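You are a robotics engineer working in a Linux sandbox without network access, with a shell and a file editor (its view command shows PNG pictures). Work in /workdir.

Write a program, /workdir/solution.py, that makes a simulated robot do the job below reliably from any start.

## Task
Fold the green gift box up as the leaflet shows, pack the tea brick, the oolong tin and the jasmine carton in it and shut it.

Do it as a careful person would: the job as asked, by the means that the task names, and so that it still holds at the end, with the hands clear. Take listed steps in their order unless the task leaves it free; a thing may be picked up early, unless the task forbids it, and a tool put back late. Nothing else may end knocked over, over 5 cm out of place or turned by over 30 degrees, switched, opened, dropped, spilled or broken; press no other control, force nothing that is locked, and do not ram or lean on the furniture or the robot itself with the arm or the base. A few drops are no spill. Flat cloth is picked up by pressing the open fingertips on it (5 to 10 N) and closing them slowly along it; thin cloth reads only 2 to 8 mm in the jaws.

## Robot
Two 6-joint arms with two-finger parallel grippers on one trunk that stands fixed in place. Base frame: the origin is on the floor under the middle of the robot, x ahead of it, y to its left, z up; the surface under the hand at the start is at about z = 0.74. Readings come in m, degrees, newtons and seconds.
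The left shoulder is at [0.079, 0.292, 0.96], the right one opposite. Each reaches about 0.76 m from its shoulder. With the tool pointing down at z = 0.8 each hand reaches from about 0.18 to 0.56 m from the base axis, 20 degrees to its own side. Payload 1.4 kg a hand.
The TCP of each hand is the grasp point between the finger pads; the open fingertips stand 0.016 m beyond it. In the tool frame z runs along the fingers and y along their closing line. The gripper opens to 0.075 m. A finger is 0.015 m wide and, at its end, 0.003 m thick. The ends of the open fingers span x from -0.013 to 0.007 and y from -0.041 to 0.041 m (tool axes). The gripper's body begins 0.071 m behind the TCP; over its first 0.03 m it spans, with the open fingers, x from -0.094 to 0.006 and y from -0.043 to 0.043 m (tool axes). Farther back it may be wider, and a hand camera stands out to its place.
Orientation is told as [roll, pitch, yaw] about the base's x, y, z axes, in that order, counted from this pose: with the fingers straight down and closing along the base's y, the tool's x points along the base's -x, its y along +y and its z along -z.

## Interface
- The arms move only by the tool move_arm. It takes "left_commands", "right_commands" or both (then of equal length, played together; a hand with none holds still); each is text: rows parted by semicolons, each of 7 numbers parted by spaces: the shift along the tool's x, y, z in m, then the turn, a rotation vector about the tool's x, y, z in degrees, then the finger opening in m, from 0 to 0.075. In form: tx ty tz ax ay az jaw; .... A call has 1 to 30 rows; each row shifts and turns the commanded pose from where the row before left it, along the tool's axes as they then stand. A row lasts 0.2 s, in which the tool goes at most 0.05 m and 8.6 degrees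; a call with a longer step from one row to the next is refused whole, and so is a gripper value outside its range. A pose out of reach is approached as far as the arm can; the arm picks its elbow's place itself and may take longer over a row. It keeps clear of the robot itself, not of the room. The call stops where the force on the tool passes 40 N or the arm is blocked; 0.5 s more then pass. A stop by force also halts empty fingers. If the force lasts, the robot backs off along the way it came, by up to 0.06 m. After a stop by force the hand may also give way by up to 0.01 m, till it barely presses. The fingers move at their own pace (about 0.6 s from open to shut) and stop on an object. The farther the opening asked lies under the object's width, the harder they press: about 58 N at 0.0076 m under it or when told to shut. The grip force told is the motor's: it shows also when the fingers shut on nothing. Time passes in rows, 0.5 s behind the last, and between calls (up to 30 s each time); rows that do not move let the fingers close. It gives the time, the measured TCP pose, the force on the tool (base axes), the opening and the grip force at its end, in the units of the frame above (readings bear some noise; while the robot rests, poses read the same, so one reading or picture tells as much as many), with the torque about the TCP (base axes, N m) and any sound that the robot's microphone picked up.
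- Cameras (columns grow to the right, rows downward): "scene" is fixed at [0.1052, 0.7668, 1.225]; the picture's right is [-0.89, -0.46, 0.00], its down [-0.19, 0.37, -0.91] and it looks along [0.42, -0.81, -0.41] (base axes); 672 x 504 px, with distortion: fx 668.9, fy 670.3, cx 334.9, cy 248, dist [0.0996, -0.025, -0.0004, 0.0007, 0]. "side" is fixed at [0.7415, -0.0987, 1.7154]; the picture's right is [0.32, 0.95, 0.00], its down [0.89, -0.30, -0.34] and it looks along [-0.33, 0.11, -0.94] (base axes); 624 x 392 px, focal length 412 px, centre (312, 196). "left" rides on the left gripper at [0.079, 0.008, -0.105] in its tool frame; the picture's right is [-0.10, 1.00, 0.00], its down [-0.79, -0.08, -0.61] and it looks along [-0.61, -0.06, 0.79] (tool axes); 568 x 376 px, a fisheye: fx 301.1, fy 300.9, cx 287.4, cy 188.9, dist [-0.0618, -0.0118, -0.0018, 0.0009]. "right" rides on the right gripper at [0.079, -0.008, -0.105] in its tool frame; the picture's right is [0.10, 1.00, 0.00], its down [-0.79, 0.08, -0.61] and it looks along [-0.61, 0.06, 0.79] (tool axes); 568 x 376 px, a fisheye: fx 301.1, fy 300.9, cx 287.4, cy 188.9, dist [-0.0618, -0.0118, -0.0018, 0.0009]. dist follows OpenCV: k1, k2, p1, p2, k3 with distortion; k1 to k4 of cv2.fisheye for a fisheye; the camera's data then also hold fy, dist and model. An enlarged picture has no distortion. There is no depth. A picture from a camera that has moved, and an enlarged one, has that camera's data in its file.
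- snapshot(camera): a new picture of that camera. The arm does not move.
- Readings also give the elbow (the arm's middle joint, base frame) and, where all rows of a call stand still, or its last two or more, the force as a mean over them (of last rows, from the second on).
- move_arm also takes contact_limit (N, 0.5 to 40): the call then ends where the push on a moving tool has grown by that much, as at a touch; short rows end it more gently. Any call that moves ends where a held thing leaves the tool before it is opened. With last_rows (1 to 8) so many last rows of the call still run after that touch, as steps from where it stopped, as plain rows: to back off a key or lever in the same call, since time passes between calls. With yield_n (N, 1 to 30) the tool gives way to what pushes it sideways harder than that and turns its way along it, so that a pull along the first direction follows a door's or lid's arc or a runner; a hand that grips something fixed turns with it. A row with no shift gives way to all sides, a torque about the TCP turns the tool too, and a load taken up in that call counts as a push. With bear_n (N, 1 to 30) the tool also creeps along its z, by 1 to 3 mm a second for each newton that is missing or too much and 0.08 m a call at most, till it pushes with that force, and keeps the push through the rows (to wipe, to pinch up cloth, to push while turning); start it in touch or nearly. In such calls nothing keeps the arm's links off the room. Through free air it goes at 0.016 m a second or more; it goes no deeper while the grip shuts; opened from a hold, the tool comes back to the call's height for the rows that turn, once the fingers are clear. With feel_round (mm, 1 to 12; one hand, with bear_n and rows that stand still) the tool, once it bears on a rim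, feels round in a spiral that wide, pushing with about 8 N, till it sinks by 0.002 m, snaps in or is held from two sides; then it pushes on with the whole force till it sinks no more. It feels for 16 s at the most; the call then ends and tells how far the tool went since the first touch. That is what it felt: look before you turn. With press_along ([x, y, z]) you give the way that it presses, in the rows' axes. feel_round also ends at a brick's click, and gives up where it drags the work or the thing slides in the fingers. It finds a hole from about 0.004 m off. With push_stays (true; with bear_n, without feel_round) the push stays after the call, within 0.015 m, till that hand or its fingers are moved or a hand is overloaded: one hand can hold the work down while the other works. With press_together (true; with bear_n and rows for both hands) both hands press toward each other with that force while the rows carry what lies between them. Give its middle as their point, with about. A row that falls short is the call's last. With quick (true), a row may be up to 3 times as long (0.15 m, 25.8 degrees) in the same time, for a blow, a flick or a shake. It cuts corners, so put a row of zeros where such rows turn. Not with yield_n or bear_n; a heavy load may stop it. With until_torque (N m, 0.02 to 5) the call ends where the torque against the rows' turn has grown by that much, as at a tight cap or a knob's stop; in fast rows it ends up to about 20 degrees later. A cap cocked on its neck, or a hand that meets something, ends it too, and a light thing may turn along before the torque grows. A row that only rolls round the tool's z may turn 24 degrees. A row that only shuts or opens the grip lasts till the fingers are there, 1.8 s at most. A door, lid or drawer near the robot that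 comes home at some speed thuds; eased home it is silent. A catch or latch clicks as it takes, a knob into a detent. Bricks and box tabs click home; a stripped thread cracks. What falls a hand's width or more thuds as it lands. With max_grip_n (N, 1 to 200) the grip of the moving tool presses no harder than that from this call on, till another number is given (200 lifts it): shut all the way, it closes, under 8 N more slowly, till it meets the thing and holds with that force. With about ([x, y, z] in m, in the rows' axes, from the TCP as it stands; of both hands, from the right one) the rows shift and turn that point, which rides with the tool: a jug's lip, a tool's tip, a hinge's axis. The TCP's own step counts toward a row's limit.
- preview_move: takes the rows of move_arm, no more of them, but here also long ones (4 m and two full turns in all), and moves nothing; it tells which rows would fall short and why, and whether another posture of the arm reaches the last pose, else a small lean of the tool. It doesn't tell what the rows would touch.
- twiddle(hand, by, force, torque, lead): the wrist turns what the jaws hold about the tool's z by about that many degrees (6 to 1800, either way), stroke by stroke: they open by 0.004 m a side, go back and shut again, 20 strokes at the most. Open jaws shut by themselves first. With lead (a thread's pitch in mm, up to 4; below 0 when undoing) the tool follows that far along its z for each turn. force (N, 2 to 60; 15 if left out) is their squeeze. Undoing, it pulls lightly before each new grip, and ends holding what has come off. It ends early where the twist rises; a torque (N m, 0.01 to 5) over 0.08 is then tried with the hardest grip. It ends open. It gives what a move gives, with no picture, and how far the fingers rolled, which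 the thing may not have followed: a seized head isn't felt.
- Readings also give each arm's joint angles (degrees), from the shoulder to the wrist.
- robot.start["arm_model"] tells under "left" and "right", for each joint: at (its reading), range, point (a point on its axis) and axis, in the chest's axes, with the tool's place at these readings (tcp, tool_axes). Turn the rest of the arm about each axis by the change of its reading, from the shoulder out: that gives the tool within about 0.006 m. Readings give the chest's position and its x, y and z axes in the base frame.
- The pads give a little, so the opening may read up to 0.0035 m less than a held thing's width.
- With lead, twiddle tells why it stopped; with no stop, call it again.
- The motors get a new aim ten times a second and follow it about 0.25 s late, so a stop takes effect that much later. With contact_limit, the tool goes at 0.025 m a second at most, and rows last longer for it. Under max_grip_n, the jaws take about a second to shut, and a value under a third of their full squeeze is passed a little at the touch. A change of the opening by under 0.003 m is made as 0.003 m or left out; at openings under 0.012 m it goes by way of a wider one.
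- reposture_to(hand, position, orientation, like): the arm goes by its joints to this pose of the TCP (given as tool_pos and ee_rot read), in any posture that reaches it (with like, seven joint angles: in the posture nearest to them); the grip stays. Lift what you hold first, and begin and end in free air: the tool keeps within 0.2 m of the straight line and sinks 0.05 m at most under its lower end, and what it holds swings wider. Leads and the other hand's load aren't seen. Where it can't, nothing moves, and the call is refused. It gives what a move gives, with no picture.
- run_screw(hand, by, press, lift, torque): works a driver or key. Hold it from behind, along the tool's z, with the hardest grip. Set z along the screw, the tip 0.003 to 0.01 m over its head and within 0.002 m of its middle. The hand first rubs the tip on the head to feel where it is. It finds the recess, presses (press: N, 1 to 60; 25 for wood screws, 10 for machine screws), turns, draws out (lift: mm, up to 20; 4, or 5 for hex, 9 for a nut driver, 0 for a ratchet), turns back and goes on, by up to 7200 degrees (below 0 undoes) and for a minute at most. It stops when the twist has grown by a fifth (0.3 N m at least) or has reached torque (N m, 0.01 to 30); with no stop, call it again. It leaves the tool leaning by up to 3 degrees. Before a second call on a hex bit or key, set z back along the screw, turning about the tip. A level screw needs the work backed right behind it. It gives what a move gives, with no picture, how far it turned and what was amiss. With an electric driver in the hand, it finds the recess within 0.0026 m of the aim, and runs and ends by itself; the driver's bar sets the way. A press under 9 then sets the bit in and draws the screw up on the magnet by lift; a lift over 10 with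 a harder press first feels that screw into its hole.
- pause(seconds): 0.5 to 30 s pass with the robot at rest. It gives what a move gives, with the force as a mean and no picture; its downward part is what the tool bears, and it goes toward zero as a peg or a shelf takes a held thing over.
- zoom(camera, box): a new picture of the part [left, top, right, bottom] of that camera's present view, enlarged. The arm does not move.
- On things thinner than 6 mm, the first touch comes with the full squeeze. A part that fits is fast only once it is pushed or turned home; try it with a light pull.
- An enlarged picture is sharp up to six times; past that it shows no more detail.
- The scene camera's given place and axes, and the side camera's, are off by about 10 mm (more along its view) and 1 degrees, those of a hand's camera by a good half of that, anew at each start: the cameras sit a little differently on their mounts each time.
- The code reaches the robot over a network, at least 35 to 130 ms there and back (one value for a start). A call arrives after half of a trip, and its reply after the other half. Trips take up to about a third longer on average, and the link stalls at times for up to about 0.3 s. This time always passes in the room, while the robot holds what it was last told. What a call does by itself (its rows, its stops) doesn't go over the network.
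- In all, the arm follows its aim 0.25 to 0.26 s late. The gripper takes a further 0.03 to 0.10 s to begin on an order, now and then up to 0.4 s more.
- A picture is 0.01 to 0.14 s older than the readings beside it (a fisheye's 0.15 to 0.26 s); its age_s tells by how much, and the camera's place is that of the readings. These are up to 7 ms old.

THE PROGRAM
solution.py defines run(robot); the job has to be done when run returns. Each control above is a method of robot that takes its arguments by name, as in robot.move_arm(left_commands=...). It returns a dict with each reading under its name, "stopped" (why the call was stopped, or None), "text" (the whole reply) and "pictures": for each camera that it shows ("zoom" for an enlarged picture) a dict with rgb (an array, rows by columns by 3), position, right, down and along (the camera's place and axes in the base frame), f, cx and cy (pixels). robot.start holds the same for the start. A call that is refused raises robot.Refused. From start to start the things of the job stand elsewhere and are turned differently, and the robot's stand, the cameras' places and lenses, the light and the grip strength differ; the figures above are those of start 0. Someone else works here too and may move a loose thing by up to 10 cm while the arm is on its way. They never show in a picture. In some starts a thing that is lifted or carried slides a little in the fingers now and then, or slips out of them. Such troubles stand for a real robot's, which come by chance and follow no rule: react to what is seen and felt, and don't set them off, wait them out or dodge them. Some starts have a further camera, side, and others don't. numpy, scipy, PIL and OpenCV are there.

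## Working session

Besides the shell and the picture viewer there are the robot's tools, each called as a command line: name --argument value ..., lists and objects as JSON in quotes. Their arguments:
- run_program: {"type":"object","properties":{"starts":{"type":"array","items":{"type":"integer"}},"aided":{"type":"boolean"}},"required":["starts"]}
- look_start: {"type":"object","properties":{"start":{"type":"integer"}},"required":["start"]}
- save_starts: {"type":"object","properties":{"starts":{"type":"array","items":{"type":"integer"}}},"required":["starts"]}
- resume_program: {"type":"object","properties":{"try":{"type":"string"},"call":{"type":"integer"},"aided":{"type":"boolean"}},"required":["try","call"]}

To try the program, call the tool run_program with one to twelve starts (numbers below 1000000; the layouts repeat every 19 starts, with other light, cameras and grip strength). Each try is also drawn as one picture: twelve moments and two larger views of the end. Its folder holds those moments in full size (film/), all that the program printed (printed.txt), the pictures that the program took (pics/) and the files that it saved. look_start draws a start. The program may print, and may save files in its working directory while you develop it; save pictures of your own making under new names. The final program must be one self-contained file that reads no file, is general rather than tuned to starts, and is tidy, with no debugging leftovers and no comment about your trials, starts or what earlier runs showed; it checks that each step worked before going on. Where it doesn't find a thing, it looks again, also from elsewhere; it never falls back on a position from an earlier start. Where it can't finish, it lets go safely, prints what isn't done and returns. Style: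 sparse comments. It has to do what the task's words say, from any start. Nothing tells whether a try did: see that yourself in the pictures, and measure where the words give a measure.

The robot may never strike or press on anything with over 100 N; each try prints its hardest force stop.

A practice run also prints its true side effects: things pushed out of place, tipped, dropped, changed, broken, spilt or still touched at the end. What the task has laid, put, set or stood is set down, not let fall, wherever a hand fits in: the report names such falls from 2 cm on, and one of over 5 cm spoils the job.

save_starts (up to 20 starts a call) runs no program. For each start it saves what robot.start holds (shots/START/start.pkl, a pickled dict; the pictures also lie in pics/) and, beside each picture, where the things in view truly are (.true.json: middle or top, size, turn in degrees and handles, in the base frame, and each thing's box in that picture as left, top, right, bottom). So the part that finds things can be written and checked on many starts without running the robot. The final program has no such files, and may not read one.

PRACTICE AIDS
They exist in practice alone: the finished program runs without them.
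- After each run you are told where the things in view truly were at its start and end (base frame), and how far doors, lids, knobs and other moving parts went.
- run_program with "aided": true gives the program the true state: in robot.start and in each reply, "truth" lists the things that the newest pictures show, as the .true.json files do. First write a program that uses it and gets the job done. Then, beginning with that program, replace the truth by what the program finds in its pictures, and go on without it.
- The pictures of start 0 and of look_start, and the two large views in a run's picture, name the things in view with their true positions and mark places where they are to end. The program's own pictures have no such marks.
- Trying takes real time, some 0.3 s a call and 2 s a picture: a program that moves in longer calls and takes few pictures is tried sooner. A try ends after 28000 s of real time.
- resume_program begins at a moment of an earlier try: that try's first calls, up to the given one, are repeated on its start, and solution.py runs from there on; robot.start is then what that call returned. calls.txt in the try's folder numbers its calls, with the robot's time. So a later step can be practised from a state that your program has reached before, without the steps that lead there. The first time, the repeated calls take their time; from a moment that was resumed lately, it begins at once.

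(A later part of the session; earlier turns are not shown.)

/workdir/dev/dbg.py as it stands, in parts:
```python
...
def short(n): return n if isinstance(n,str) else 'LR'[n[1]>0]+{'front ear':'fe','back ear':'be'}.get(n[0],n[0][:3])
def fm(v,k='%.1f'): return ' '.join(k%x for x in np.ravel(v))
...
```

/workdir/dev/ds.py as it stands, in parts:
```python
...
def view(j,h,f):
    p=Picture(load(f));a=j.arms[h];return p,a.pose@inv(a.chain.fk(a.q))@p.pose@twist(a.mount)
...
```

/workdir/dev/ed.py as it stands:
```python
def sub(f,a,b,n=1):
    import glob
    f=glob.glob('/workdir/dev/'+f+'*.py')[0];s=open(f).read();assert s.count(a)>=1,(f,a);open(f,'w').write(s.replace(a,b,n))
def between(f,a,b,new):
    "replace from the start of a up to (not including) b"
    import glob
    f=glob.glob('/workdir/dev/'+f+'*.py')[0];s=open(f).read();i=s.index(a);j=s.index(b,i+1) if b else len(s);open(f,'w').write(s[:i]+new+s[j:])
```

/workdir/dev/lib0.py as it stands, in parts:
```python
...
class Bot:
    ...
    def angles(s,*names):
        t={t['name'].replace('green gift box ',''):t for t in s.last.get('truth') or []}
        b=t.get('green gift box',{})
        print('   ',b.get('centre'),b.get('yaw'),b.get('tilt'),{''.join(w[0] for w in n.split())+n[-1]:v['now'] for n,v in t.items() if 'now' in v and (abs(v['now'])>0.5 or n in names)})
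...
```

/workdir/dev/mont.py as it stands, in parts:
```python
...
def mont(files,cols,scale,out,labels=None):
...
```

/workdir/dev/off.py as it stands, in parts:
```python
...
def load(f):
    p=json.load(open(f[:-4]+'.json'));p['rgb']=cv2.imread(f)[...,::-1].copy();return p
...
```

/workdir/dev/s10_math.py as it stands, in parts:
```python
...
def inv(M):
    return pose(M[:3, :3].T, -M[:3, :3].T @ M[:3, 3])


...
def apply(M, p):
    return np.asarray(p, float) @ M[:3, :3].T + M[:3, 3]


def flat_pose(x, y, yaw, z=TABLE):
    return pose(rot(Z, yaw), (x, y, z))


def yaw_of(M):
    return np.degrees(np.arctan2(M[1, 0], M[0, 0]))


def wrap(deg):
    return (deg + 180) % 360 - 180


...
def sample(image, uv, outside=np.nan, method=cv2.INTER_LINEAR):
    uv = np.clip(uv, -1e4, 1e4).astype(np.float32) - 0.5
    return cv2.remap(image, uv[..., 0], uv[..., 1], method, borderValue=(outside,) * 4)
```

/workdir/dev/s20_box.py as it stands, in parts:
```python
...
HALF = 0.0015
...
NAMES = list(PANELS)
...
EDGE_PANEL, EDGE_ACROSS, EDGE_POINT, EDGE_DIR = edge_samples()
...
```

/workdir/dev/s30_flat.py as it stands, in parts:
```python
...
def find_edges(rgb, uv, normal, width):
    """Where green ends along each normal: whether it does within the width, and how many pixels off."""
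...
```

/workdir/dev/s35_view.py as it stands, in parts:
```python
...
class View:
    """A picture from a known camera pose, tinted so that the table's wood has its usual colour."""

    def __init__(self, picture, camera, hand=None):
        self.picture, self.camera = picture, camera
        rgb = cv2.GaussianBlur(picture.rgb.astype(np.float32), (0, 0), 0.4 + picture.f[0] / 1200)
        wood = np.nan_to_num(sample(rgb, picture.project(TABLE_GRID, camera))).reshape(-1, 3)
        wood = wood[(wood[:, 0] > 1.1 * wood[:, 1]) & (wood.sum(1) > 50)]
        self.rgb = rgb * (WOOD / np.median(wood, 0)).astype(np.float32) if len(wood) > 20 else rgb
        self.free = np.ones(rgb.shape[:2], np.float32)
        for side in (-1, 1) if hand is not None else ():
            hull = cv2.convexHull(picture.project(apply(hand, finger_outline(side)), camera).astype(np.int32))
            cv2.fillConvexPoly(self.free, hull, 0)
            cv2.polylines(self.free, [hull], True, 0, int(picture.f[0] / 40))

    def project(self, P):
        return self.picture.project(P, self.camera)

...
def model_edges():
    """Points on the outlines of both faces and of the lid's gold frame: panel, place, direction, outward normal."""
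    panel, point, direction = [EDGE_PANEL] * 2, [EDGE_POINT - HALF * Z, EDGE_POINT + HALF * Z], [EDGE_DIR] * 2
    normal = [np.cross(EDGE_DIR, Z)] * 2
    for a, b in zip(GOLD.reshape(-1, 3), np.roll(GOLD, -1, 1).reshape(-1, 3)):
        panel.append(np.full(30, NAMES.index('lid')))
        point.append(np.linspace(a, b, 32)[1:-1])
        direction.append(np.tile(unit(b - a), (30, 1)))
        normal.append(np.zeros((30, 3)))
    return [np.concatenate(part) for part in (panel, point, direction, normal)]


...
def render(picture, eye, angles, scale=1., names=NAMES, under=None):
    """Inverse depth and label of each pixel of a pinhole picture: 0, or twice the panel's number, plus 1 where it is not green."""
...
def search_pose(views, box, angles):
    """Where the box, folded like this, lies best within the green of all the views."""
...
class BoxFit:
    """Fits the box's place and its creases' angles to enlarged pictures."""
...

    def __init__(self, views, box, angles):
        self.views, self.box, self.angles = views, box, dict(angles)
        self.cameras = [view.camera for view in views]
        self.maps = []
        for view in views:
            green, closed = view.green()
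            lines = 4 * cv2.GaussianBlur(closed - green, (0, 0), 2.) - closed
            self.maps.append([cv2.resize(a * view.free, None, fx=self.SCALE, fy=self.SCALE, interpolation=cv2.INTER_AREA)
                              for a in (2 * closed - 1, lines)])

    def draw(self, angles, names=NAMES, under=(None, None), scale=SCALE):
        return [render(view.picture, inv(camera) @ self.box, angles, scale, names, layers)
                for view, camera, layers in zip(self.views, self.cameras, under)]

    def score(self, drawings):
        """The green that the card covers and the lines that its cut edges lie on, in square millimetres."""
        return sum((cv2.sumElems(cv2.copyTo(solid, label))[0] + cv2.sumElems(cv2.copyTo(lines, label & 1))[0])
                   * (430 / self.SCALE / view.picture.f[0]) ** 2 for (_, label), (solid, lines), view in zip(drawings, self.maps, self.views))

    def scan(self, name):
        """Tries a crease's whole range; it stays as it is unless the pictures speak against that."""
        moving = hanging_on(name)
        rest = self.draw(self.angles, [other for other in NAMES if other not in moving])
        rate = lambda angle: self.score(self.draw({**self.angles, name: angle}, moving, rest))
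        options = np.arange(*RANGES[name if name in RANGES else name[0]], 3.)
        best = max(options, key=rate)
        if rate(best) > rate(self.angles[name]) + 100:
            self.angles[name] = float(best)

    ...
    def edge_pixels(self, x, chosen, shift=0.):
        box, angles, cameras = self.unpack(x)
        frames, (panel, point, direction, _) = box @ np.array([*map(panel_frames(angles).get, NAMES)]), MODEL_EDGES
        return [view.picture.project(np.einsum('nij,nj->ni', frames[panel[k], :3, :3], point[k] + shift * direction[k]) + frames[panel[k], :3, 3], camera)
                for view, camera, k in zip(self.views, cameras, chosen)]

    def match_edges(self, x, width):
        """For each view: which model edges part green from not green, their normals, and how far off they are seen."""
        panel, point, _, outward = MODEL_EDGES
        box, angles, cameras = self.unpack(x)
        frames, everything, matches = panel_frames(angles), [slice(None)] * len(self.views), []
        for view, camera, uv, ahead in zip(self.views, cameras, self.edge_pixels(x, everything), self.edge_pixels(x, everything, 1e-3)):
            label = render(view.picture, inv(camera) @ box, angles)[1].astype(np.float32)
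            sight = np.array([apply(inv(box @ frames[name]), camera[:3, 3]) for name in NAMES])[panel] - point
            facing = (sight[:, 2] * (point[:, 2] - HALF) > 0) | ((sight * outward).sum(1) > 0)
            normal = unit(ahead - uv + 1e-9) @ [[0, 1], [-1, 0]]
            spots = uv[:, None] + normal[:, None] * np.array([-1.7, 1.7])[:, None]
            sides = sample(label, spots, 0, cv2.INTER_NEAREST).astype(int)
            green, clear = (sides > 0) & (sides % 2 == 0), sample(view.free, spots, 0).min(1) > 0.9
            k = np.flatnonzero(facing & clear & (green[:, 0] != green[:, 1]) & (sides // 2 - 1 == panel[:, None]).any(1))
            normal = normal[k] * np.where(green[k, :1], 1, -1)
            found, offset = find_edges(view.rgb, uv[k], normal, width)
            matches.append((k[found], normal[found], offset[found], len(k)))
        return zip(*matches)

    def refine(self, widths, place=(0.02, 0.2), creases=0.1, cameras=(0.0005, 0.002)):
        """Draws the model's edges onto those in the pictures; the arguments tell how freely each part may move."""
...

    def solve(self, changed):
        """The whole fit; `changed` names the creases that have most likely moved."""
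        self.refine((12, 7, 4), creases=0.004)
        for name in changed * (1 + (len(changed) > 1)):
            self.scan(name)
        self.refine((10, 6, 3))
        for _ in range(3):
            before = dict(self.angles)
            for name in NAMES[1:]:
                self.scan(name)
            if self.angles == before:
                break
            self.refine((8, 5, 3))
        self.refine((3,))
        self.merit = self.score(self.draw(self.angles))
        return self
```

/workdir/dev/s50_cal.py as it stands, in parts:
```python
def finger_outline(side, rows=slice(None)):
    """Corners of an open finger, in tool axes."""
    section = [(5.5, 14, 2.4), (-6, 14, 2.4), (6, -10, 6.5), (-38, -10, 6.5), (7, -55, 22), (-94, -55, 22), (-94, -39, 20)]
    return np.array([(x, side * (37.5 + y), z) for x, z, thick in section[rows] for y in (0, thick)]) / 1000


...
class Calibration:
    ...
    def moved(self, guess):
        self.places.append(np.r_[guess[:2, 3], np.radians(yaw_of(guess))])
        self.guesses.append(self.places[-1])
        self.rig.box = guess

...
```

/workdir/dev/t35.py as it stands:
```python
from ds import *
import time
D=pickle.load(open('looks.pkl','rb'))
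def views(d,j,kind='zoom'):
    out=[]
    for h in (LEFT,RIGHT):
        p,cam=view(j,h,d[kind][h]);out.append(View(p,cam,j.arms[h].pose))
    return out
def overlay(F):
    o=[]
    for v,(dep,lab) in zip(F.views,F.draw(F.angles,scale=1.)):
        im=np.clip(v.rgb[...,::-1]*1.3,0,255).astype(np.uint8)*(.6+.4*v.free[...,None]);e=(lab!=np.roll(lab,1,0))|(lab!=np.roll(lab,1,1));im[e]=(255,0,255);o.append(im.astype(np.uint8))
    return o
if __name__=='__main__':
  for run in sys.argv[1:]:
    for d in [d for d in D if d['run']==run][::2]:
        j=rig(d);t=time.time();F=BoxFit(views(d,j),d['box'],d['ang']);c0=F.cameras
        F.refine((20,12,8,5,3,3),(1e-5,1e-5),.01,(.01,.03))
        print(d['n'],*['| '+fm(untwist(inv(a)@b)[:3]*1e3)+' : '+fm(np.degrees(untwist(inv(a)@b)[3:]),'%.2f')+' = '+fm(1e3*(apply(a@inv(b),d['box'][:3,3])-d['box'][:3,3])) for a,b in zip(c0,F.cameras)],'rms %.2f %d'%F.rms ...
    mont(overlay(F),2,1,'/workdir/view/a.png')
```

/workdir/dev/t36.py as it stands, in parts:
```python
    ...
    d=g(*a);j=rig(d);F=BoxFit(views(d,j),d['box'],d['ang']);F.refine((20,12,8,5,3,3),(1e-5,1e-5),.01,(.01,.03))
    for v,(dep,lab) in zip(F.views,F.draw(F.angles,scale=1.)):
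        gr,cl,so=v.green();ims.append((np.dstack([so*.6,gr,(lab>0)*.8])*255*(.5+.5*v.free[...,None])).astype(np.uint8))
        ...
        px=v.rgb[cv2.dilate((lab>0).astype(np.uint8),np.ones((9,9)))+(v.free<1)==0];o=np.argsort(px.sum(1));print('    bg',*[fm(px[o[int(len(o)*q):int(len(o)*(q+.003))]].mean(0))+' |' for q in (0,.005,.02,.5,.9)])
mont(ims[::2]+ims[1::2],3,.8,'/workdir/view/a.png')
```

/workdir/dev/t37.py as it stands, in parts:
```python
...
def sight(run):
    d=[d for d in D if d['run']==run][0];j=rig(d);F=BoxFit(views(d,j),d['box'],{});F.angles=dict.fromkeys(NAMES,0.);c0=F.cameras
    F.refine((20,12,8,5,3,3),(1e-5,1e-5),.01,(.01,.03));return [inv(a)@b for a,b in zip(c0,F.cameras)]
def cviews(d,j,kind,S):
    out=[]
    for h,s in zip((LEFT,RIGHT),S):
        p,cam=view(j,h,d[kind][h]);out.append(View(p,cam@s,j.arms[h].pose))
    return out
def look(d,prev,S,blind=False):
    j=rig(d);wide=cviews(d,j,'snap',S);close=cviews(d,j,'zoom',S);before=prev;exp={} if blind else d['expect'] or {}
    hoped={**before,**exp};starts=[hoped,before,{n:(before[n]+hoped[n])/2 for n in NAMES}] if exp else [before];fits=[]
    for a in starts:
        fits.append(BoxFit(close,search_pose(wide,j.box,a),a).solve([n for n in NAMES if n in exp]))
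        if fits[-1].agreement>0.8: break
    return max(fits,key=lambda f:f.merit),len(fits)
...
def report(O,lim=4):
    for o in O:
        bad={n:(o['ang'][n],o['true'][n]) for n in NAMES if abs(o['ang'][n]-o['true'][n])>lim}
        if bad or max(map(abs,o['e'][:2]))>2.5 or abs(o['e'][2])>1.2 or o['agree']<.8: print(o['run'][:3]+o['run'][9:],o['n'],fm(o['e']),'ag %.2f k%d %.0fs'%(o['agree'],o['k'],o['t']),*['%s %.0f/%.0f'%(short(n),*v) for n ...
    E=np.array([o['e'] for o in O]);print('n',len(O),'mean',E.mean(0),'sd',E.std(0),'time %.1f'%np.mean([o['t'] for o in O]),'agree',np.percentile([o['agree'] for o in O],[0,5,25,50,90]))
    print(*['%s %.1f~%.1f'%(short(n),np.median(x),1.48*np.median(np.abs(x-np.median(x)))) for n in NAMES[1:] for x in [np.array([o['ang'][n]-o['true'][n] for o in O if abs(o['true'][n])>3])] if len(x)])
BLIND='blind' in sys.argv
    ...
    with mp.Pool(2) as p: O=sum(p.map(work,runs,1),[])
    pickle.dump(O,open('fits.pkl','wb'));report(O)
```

```bash
cd /workdir/dev; cat > t38.py <<'E'
from t37 import *
run,n=sys.argv[1],int(sys.argv[2]);O=pickle.load(open('fits.pkl','rb'));R=[o for o in O if o['run']==run];i=[o['n'] for o in R].index(n)
d=[d for d in D if d['run']==run and d['n']==n][0];S=sight(run);prev=R[i-1]['ang'] if i else dict.fromkeys(NAMES,0.)
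j=rig(d);wide=cviews(d,j,'snap',S);close=cviews(d,j,'zoom',S);a={**prev,**({} if BLIND else d['expect'] or {})}
def st(tag,B,A): print(tag,fm(apply(inv(d['box']),B[:3,3])[:2]*1e3),'%.1f'%wrap(yaw_of(B)-yaw_of(d['box'])),*['%s %.0f/%.0f'%(short(n),A[n],d['ang'][n]) for n in NAMES if abs(A[n]-d['ang'][n])>3])
st('prior',j.box,a);B=search_pose(wide,j.box,a);st('search',B,a)
r0=BoxFit.refine;s0=BoxFit.scan
def r(s,*a,**k): r0(s,*a,**k);st('refine %s %.2f'%(a[0],s.agreement),s.box,s.angles)
def sc(s,n):
    b=s.angles[n];s0(s,n)
    if s.angles[n]!=b: print(' scan',n,'%.0f -> %.0f'%(b,s.angles[n]))
BoxFit.refine=r;BoxFit.scan=sc
F=BoxFit(close,B,a).solve([n for n in NAMES if n in (d['expect'] or {}) and not BLIND]);print('merit',F.merit)
T=BoxFit(close,d['box'],d['ang']);r0(T,(6,3,3));print('truth merit',T.score(T.draw(T.angles)),T.agreement)
ims=overlay(F);x=np.zeros(len(NAMES)+14)
k,nn,off,c=F.match_edges(x,3);uv=F.edge_pixels(x,k)
for im,u,o in zip(ims,uv,off):
    for p,e in zip(u,o): cv2.circle(im,tuple(p.astype(int)),1,(0,255,0) if abs(e)<1.5 else (0,0,255) if e>0 else (255,0,0),-1)
mont(ims,2,1.3,'/workdir/view/a.png')
E
export OMP_NUM_THREADS=1 OPENBLAS_NUM_THREADS=1; python3 t38.py 076_start4 255; python3 t38.py 076_start4 147
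```

```text
prior 0.9 -0.0 1.0 Ltop -4/-0 Linn 6/-0 Rwin -3/0
search 0.6 18.0 1.0 Ltop -4/-0 Linn 6/-0 Rwin -3/0
refine (12, 7, 4) 0.18 0.4 13.6 -0.3 Ltop -4/-0 Linn 6/-0 Rwin -3/0
refine (10, 6, 3) 0.58 0.6 11.9 -0.3 front 77/88 back 83/72 lid -13/-1 Lbe -5/-12 Rbe -6/-12 Ltop -5/-0 Linn 6/-0
 scan front 77 -> 75
 scan lid -13 -> -15
 scan ('outer', -1) 1 -> -2
 scan ('outer', 1) 3 -> -2
refine (8, 5, 3) 0.57 0.5 11.3 -0.3 front 78/88 back 83/72 lid -12/-1 Lbe -5/-12 Rbe -5/-12 Ltop -5/-0 Linn 5/-0
 scan front 78 -> 78
 scan back 83 -> 81
 scan ('outer', -1) 1 -> -2
 scan ('outer', 1) 2 -> -2
 scan ('inner', -1) 5 -> 4
 scan ('wing', 1) 1 -> 3
refine (8, 5, 3) 0.63 0.2 10.5 -0.4 front 79/88 back 81/72 lid -11/-1 Lbe -5/-12 Rbe -6/-12 Ltop -5/-0 Linn 4/-0
 scan front 79 -> 78
 scan back 81 -> 81
 scan lid -11 -> -12
 scan ('outer', -1) 1 -> -2
 scan ('outer', 1) 1 -> -2
refine (8, 5, 3) 0.63 0.1 10.6 -0.3 front 79/88 back 81/72 lid -11/-1 Lbe -5/-12 Rbe -6/-12 Ltop -4/-0 Linn 4/-0
refine (3,) 0.63 0.0 10.5 -0.4 front 79/88 back 81/72 lid -10/-1 Lbe -5/-12 Rbe -6/-12 Ltop -5/-0 Linn 3/-0
merit 153545.04302605375
truth merit 164349.2242895824 0.9099816289038579
prior 0.0 -0.0 0.0
search 5.5 -6.5 0.0
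refine (12, 7, 4) 0.63 -0.3 -0.5 -0.1
refine (10, 6, 3) 0.64 -0.2 -0.7 -0.1 Linn 3/-0
 scan ('front ear', 1) -1 -> 6
 scan ('wing', 1) -0 -> -12
refine (8, 5, 3) 0.74 -0.1 -0.8 -0.2 Linn 3/-0 Rwin -5/0
 scan ('front ear', 1) 0 -> 9
 scan ('wing', 1) -5 -> -15
refine (8, 5, 3) 0.76 -0.1 -0.9 -0.2 Rbe -3/0 Linn 4/-0 Rwin -7/0
 scan ('front ear', 1) 0 -> 9
refine (8, 5, 3) 0.69 -0.2 -0.9 -0.2 Linn 4/-0 Rwin -4/0
refine (3,) 0.64 -0.3 -1.0 -0.2 Linn 4/-0 Rwin -3/0
merit 152395.16454906212
truth merit 152194.07664596854 0.6390041493775933
```

View /workdir/view/a.png

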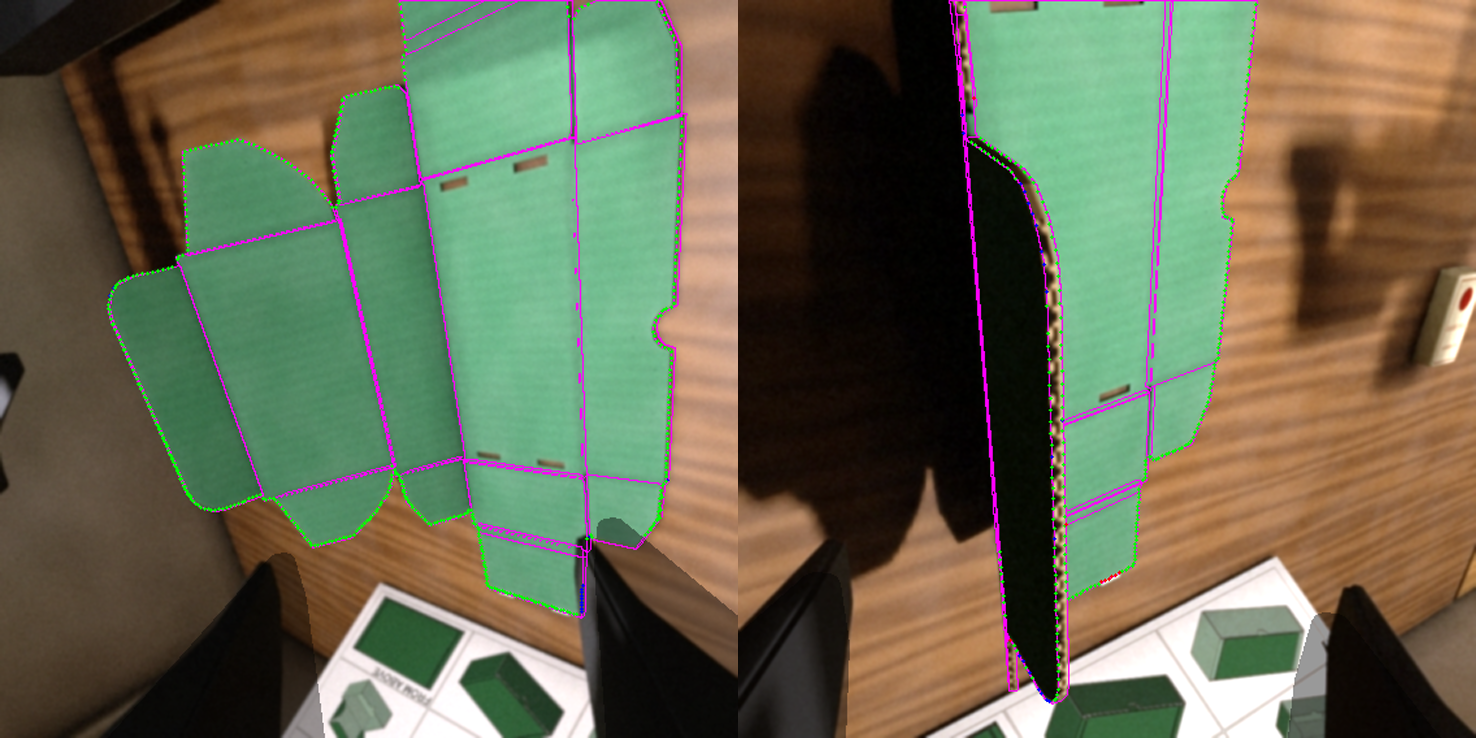

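```bash
cd /workdir/dev; python3 - <<'E'
from ed import *
sub('s35','def __init__(self, picture, camera, hand=None):','def __init__(self, picture, camera, mount=None):')
sub('s35','if hand is not None else','if mount is not None else')
sub('s35','picture.project(apply(hand, finger_outline(side)), camera)','picture.project(finger_outline(side), mount)')
sub('s35',"green, clear = (sides > 0) & (sides % 2 == 0), sample(view.free, spots, 0).min(1) > 0.9\n","green = (sides > 0) & (sides % 2 == 0)\n            clear = (sample(view.free, spots, 0).min(1) > 0.9) & (sample(view.rgb, spots, 0).max((1, 2)) > 12)\n")
sub('s35','''    def draw(self, angles, names=NAMES, under=(None, None), scale=SCALE):
        return [render(view.picture, inv(camera) @ self.box, angles, scale, names, layers)''','''    def draw(self, box, angles, names=NAMES, under=(None, None)):
        return [render(view.picture, inv(camera) @ box, angles, self.SCALE, names, layers)''')
sub('s35','self.draw(self.angles, [','self.draw(self.box, self.angles, [')
sub('s35','self.draw({**','self.draw(self.box, {**')
sub('s35','    def scan(self','''    def rate(self, box):
        return self.score(self.draw(box, self.angles))

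    def align(self, guesses):
        """Takes the best of these places and shifts it for as long as the outline fits better."""
        self.box = max(guesses, key=self.rate)
        best = self.rate(self.box)
        for size in (4, 2, 1):
            for move in np.r_[np.eye(3), -np.eye(3)] * (0.003, 0.003, 1.2) * size:
                while (merit := self.rate(self.box @ flat_pose(*move, 0))) > best:
                    best, self.box = merit, self.box @ flat_pose(*move, 0)

    def scan(self''')
sub('s35','''    def __init__(self, views, box, angles):''','''    def __init__(self, views, box, angles):''')
between('s35','    def solve(self',None,'''    def solve(self, changed, guess):
        """The whole fit; `changed` names the creases that have most likely moved."""
        self.align([self.box, guess])
        self.refine((10, 5), creases=0.004)
        for name in changed * (1 + (len(changed) > 1)):
            self.scan(name)
        for _ in range(4):
            self.refine((10, 6, 3))
            before = dict(self.angles)
            for name in NAMES[1:]:
                self.scan(name)
            if all(abs(self.angles[name] - before[name]) < 12 for name in NAMES):
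                break
        self.refine((8, 5, 3, 3))
        return self


''')
sub('t35',"View(p,cam,j.arms[h].pose)","View(p,cam,inv(j.arms[h].pose)@cam)")
sub('t35',"F.draw(F.angles,scale=1.)","[render(v.picture,inv(c)@F.box,F.angles) for v,c in zip(F.views,F.cameras)]")
sub('t37',"View(p,cam@s,j.arms[h].pose)","View(p,cam@s,inv(j.arms[h].pose)@cam)")
sub('t37',"BoxFit(close,search_pose(wide,j.box,a),a).solve([n for n in NAMES if n in exp])","BoxFit(close,j.box,a).solve([n for n in NAMES if n in exp],search_pose(wide,j.box,a))")
sub('t37',"f.merit","f.rate(f.box)")
sub('t38',"F=BoxFit(close,B,a).solve([n for n in NAMES if n in (d['expect'] or {}) and not BLIND]);print('merit',F.merit)","F=BoxFit(close,j.box,a).solve([n for n in NAMES if n in (d['expect'] or {}) and not BLIND],B);print('merit',F.rate(F.box))")
sub('t38',"T.score(T.draw(T.angles))","T.rate(T.box)")
sub('t38',"ims=overlay(F);","ims=overlay(F) if 'lines' in sys.argv else [np.clip(v.rgb[...,::-1]*1.3,0,255).astype(np.uint8) for v in F.views];ALL=[];fe=find_edges\ndef find_edges(rgb,uv,n,w): ALL.append(uv);return fe(rgb,uv,n,w)\nimport off;off.find_edges=find_edges\n")
sub('t38',"for im,u,o in zip(ims,uv,off):\n","for im,u,o,al in zip(ims,uv,ofs,ALL):\n    for p in al: cv2.circle(im,tuple(p.astype(int)),1,(0,255,255),-1)\n")
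sub('t38',"k,nn,off,c=","k,nn,ofs,c=")
E
export OMP_NUM_THREADS=1 OPENBLAS_NUM_THREADS=1; python3 t38.py 076_start4 255 | tail -4; python3 t38.py 076_start4 131
```

```text
 scan ('inner', -1) 6 -> 4
refine (8, 5, 3, 3) 0.92 0.0 -0.5 -0.4 Linn 5/-0
merit 165902.33587524382
truth merit 165868.8112555333 0.9244808055380742
prior 0.3 3.0 0.0
search 6.2 2.5 0.0
refine (10, 5) 0.74 0.4 -0.0 -0.2
 scan tuck 12 -> 10
refine (10, 6, 3) 0.73 0.5 0.0 -0.2
 scan back 0 -> 0
 scan ('front ear', -1) 0 -> -3
 scan ('front ear', 1) 1 -> -6
 scan ('inner', -1) 1 -> -2
refine (8, 5, 3, 3) 0.73 0.5 0.1 -0.2
merit 244439.79382412642
truth merit 244392.79066468097 0.7421383647798742
```

View /workdir/view/a.png

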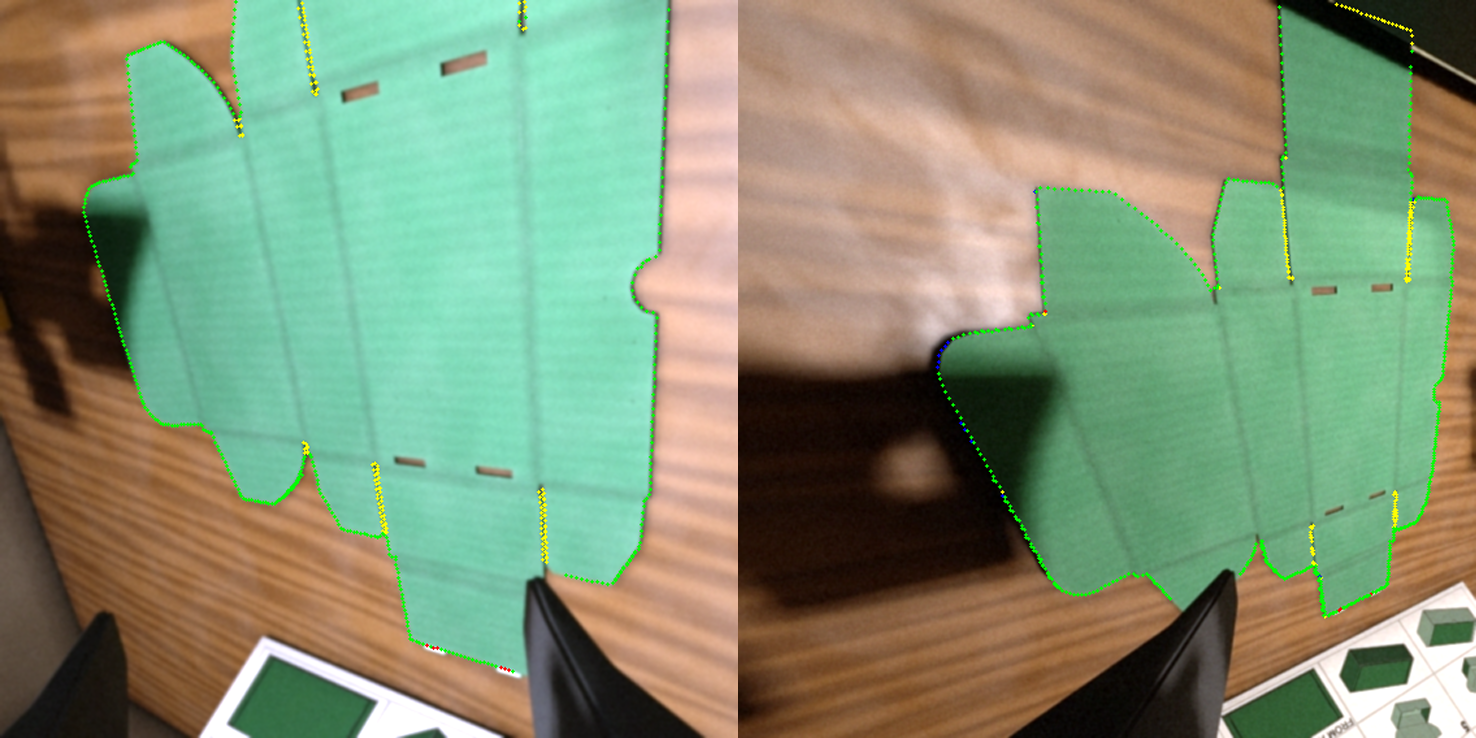

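```bash
cd /workdir/dev; python3 - <<'E'
from ed import *
between('s35',"    panel, point, direction = [EDGE_PANEL] * 2","    for a, b in zip(GOLD","""    k = (np.abs(np.abs(EDGE_POINT[:, :2]) - (0.115, 0.056)) > (0.025, 0.003)).any(1)  # the slits beside the ears do not show
    panel, point, direction = [EDGE_PANEL[k]] * 2, [EDGE_POINT[k] - HALF * Z, EDGE_POINT[k] + HALF * Z], [EDGE_DIR[k]] * 2
    normal = [np.cross(EDGE_DIR[k], Z)] * 2
""")
sub('t37',"if abs(o['ang'][n]-o['true'][n])>lim}","if abs(o['ang'][n]-o['true'][n])>(12 if n[0] in('top','inner') else 7 if n[0] in ('front ear','back ear') else lim)}")
E
export OMP_NUM_THREADS=1 OPENBLAS_NUM_THREADS=1; time python3 t37.py
```

```text
07316 221 -10.3 97.6 -111.2 ag 0.17 k3 16s front 13/0 lid 5/-0 tuck 13/22 Rfe 60/0 Rbe 45/0 Lout 12/0 Ltop 96/-0 Lwin 123/0
07316 244 4.1 3.7 -0.0 ag 0.55 k3 28s back 9/4 lid 73/83 tuck 24/6 Lfe 11/0 Rfe -26/0 Rbe -25/0 Lout -5/0 Ltop 20/-0 Lwin 11/-1 Rwin 45/-1
07316 265 -0.9 1.1 -0.1 ag 0.92 k1 5s Lout -5/0 Ltop 17/-0
07316 287 0.6 1.9 -0.5 ag 0.91 k1 3s Ltop 16/-0
07316 308 -0.1 2.0 -0.6 ag 0.91 k1 3s Ltop 15/-0
07316 329 -0.3 1.3 -0.5 ag 0.91 k1 3s Ltop 15/-0
07318 259 -0.1 0.9 -0.1 ag 0.93 k2 11s Rfe 14/0
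07318 287 0.6 2.9 0.5 ag 0.92 k2 10s Rfe 14/0
07318 308 446.1 -22.8 -2.6 ag 0.00 k3 19s front 90/1 back 108/5 lid 3/21 tuck -5/18 Lfe 87/0 Rfe 14/0 Lbe 102/0 Lout 88/0 Lwin 123/0
0732 187 -1.2 0.4 -0.3 ag 0.94 k1 3s Rtop 15/-0 Rinn -13/0
0732 202 -1.0 0.8 -0.3 ag 0.93 k1 2s Rtop 18/-0 Rinn -16/0
0732 223 -1.4 -0.7 -0.1 ag 0.91 k1 3s Rtop 17/-0 Rinn -17/0
0732 248 -0.3 -0.6 -0.2 ag 0.94 k1 3s Rtop 17/-0 Rinn -17/0
0732 263 -0.4 0.7 -0.8 ag 0.94 k1 3s Rtop 17/-0 Rinn -17/0
0732 278 -0.9 0.1 -0.7 ag 0.89 k1 3s Rtop 16/-0 Rinn -17/0 Rwin -3/1
0732 293 -1.1 1.3 -0.7 ag 0.89 k1 3s Rtop 15/-0 Rinn -17/0
0732 308 -0.2 0.2 0.1 ag 0.89 k1 3s Rtop 15/-0 Rinn -17/0
0732 332 -0.9 0.5 -0.6 ag 0.91 k1 3s Rtop 15/-0 Rinn -17/0
0732 344 0.5 0.9 -0.7 ag 0.95 k1 3s Rtop 14/-0
0732 436 0.9 2.7 -0.4 ag 0.91 k1 5s
0732 509 0.5 2.1 -0.5 ag 0.81 k1 4s Ltop 21/57 Linn 97/57
0732 553 -0.2 1.7 -0.8 ag 0.82 k1 5s Ltop 13/52 Linn 96/54
0732 598 0.1 1.4 -0.2 ag 0.89 k1 4s Lout 21/12 Ltop 1/45 Linn 88/45
0732 642 0.4 1.0 0.1 ag 0.91 k1 7s Ltop 20/45 Linn 71/45
0740 425 0.2 1.9 0.2 ag 0.85 k3 13s Ltop 75/55 Linn 43/63
0740 475 0.1 2.5 0.1 ag 0.91 k1 3s
0740 660 0.4 0.7 -0.7 ag 0.76 k3 14s Lbe 99/90
0740 671 0.5 1.3 -0.4 ag 0.80 k1 3s Lbe 99/90
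0740 682 0.1 2.6 -0.5 ag 0.79 k1 3s Lbe 99/90
0740 696 2.5 3.1 -0.1 ag 0.77 k1 3s Lbe 99/90
0740 700 2.9 2.3 -0.1 ag 0.76 k1 3s Lbe 99/90
07410 209 0.2 -0.7 -0.1 ag 0.82 k1 5s tuck 8/19 Lwin 48/0
07410 520 0.2 0.9 -0.3 ag 0.76 k3 10s
07410 593 0.1 0.6 -0.3 ag 0.67 k3 14s Lwin 104/92
07410 619 0.7 1.9 -0.7 ag 0.70 k3 14s Lwin 106/92
07410 630 1.4 1.3 -0.0 ag 0.57 k1 5s Linn 11/98 Rinn 13/99
07410 641 1.6 -0.4 0.1 ag 0.69 k1 5s Linn 13/98 Rinn 15/99
07410 652 1.7 1.5 -0.1 ag 0.60 k1 3s Linn 13/98 Rinn 15/99 Lwin 105/92
07410 656 2.2 1.3 -0.1 ag 0.60 k1 3s Linn 15/98 Rinn 15/99 Lwin 103/92 Rwin 98/94
07416 222 -0.7 -1.7 0.2 ag 0.84 k1 5s Rwin -8/0
07416 619 -0.3 2.1 -0.5 ag 0.31 k3 17s front 118/90 back 79/91 lid 37/15 tuck 55/73 Lbe 105/90 Lout 96/90 Lwin 113/92 Rwin 109/92
07416 630 0.7 0.6 0.0 ag 0.80 k1 5s Lbe 106/90
07416 641 0.3 0.8 0.3 ag 0.81 k1 5s Lbe 105/90 Lwin 119/92
07416 652 -0.2 0.8 -0.1 ag 0.77 k1 5s Lbe 114/90 Linn 9/98 Lwin 121/92
07416 663 0.5 0.7 0.1 ag 0.77 k1 5s Lfe 115/90 Lbe 114/90 Linn 11/98 Lwin 122/92
0747 578 -0.5 0.1 0.3 ag 0.64 k3 17s Rwin 113/93
0747 589 0.4 0.1 0.2 ag 0.68 k1 5s Linn 10/94 Rwin 113/93
0747 600 0.6 0.3 0.2 ag 0.71 k1 5s Linn 8/94 Lwin 123/91
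0747 614 0.2 0.8 0.2 ag 0.71 k1 3s Linn 6/94 Lwin 123/91
0747 618 0.0 1.1 0.2 ag 0.71 k1 5s Lfe 114/90 Linn 7/94 Lwin 124/91
0760 157 -0.3 -2.0 -0.0 ag 0.86 k1 5s Rwin -8/0
0760 555 0.4 1.1 -0.6 ag 0.80 k3 11s
07613 176 0.1 -1.6 -0.0 ag 0.85 k1 6s tuck 6/12 Lwin 15/0 Rwin -4/0
07613 311 0.2 -0.2 0.2 ag 0.84 k1 4s Lfe -3/-13
07613 636 0.8 1.2 -0.2 ag 0.91 k1 4s tuck 106/96
07613 645 0.6 1.4 -0.3 ag 0.92 k1 4s tuck 103/96
07613 654 0.1 0.3 -0.3 ag 0.92 k1 4s tuck 103/96
07613 672 0.6 1.0 -0.3 ag 0.92 k1 3s tuck 103/96
0764 147 -0.1 -0.9 -0.2 ag 0.93 k1 5s Rwin -4/0
0764 243 1.2 0.0 -0.2 ag 0.85 k1 3s Rwin -4/0
0764 279 -0.4 -1.5 -0.3 ag 0.87 k1 4s Lfe 6/-12
0768 235 0.1 -2.0 -0.0 ag 0.94 k1 3s lid 6/1 Rwin 5/0
0768 382 -1.3 -1.0 -0.1 ag 0.88 k1 3s Lfe -2/-11
0768 610 -0.1 0.2 -0.4 ag 0.66 k2 7s tuck 128/43
0768 622 -0.2 0.7 -0.6 ag 0.69 k1 3s lid 5/0 tuck 127/43
n 250 mean [ 1.7554  0.7165 -0.5484] sd [28.1777  6.4014  7.0209] time 4.0 agree [0.     0.6936 0.863  0.8994 0.9435]
front -0.2~0.2 back 0.3~1.0 lid -1.0~0.9 tuck 0.7~0.9 Lfe 1.8~2.5 Rfe 0.8~1.0 Lbe 0.5~1.2 Rbe 0.0~0.9 Lout 2.3~0.5 Rout 1.7~0.5 Ltop 1.6~1.2 Rtop 1.0~2.8 Linn -2.9~1.2 Rinn -2.1~3.0 Lwin 1.2~0.7 Rwin 1.1~0.5
real	9m32.490s
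user	16m38.923s
sys	0m18.212s
```

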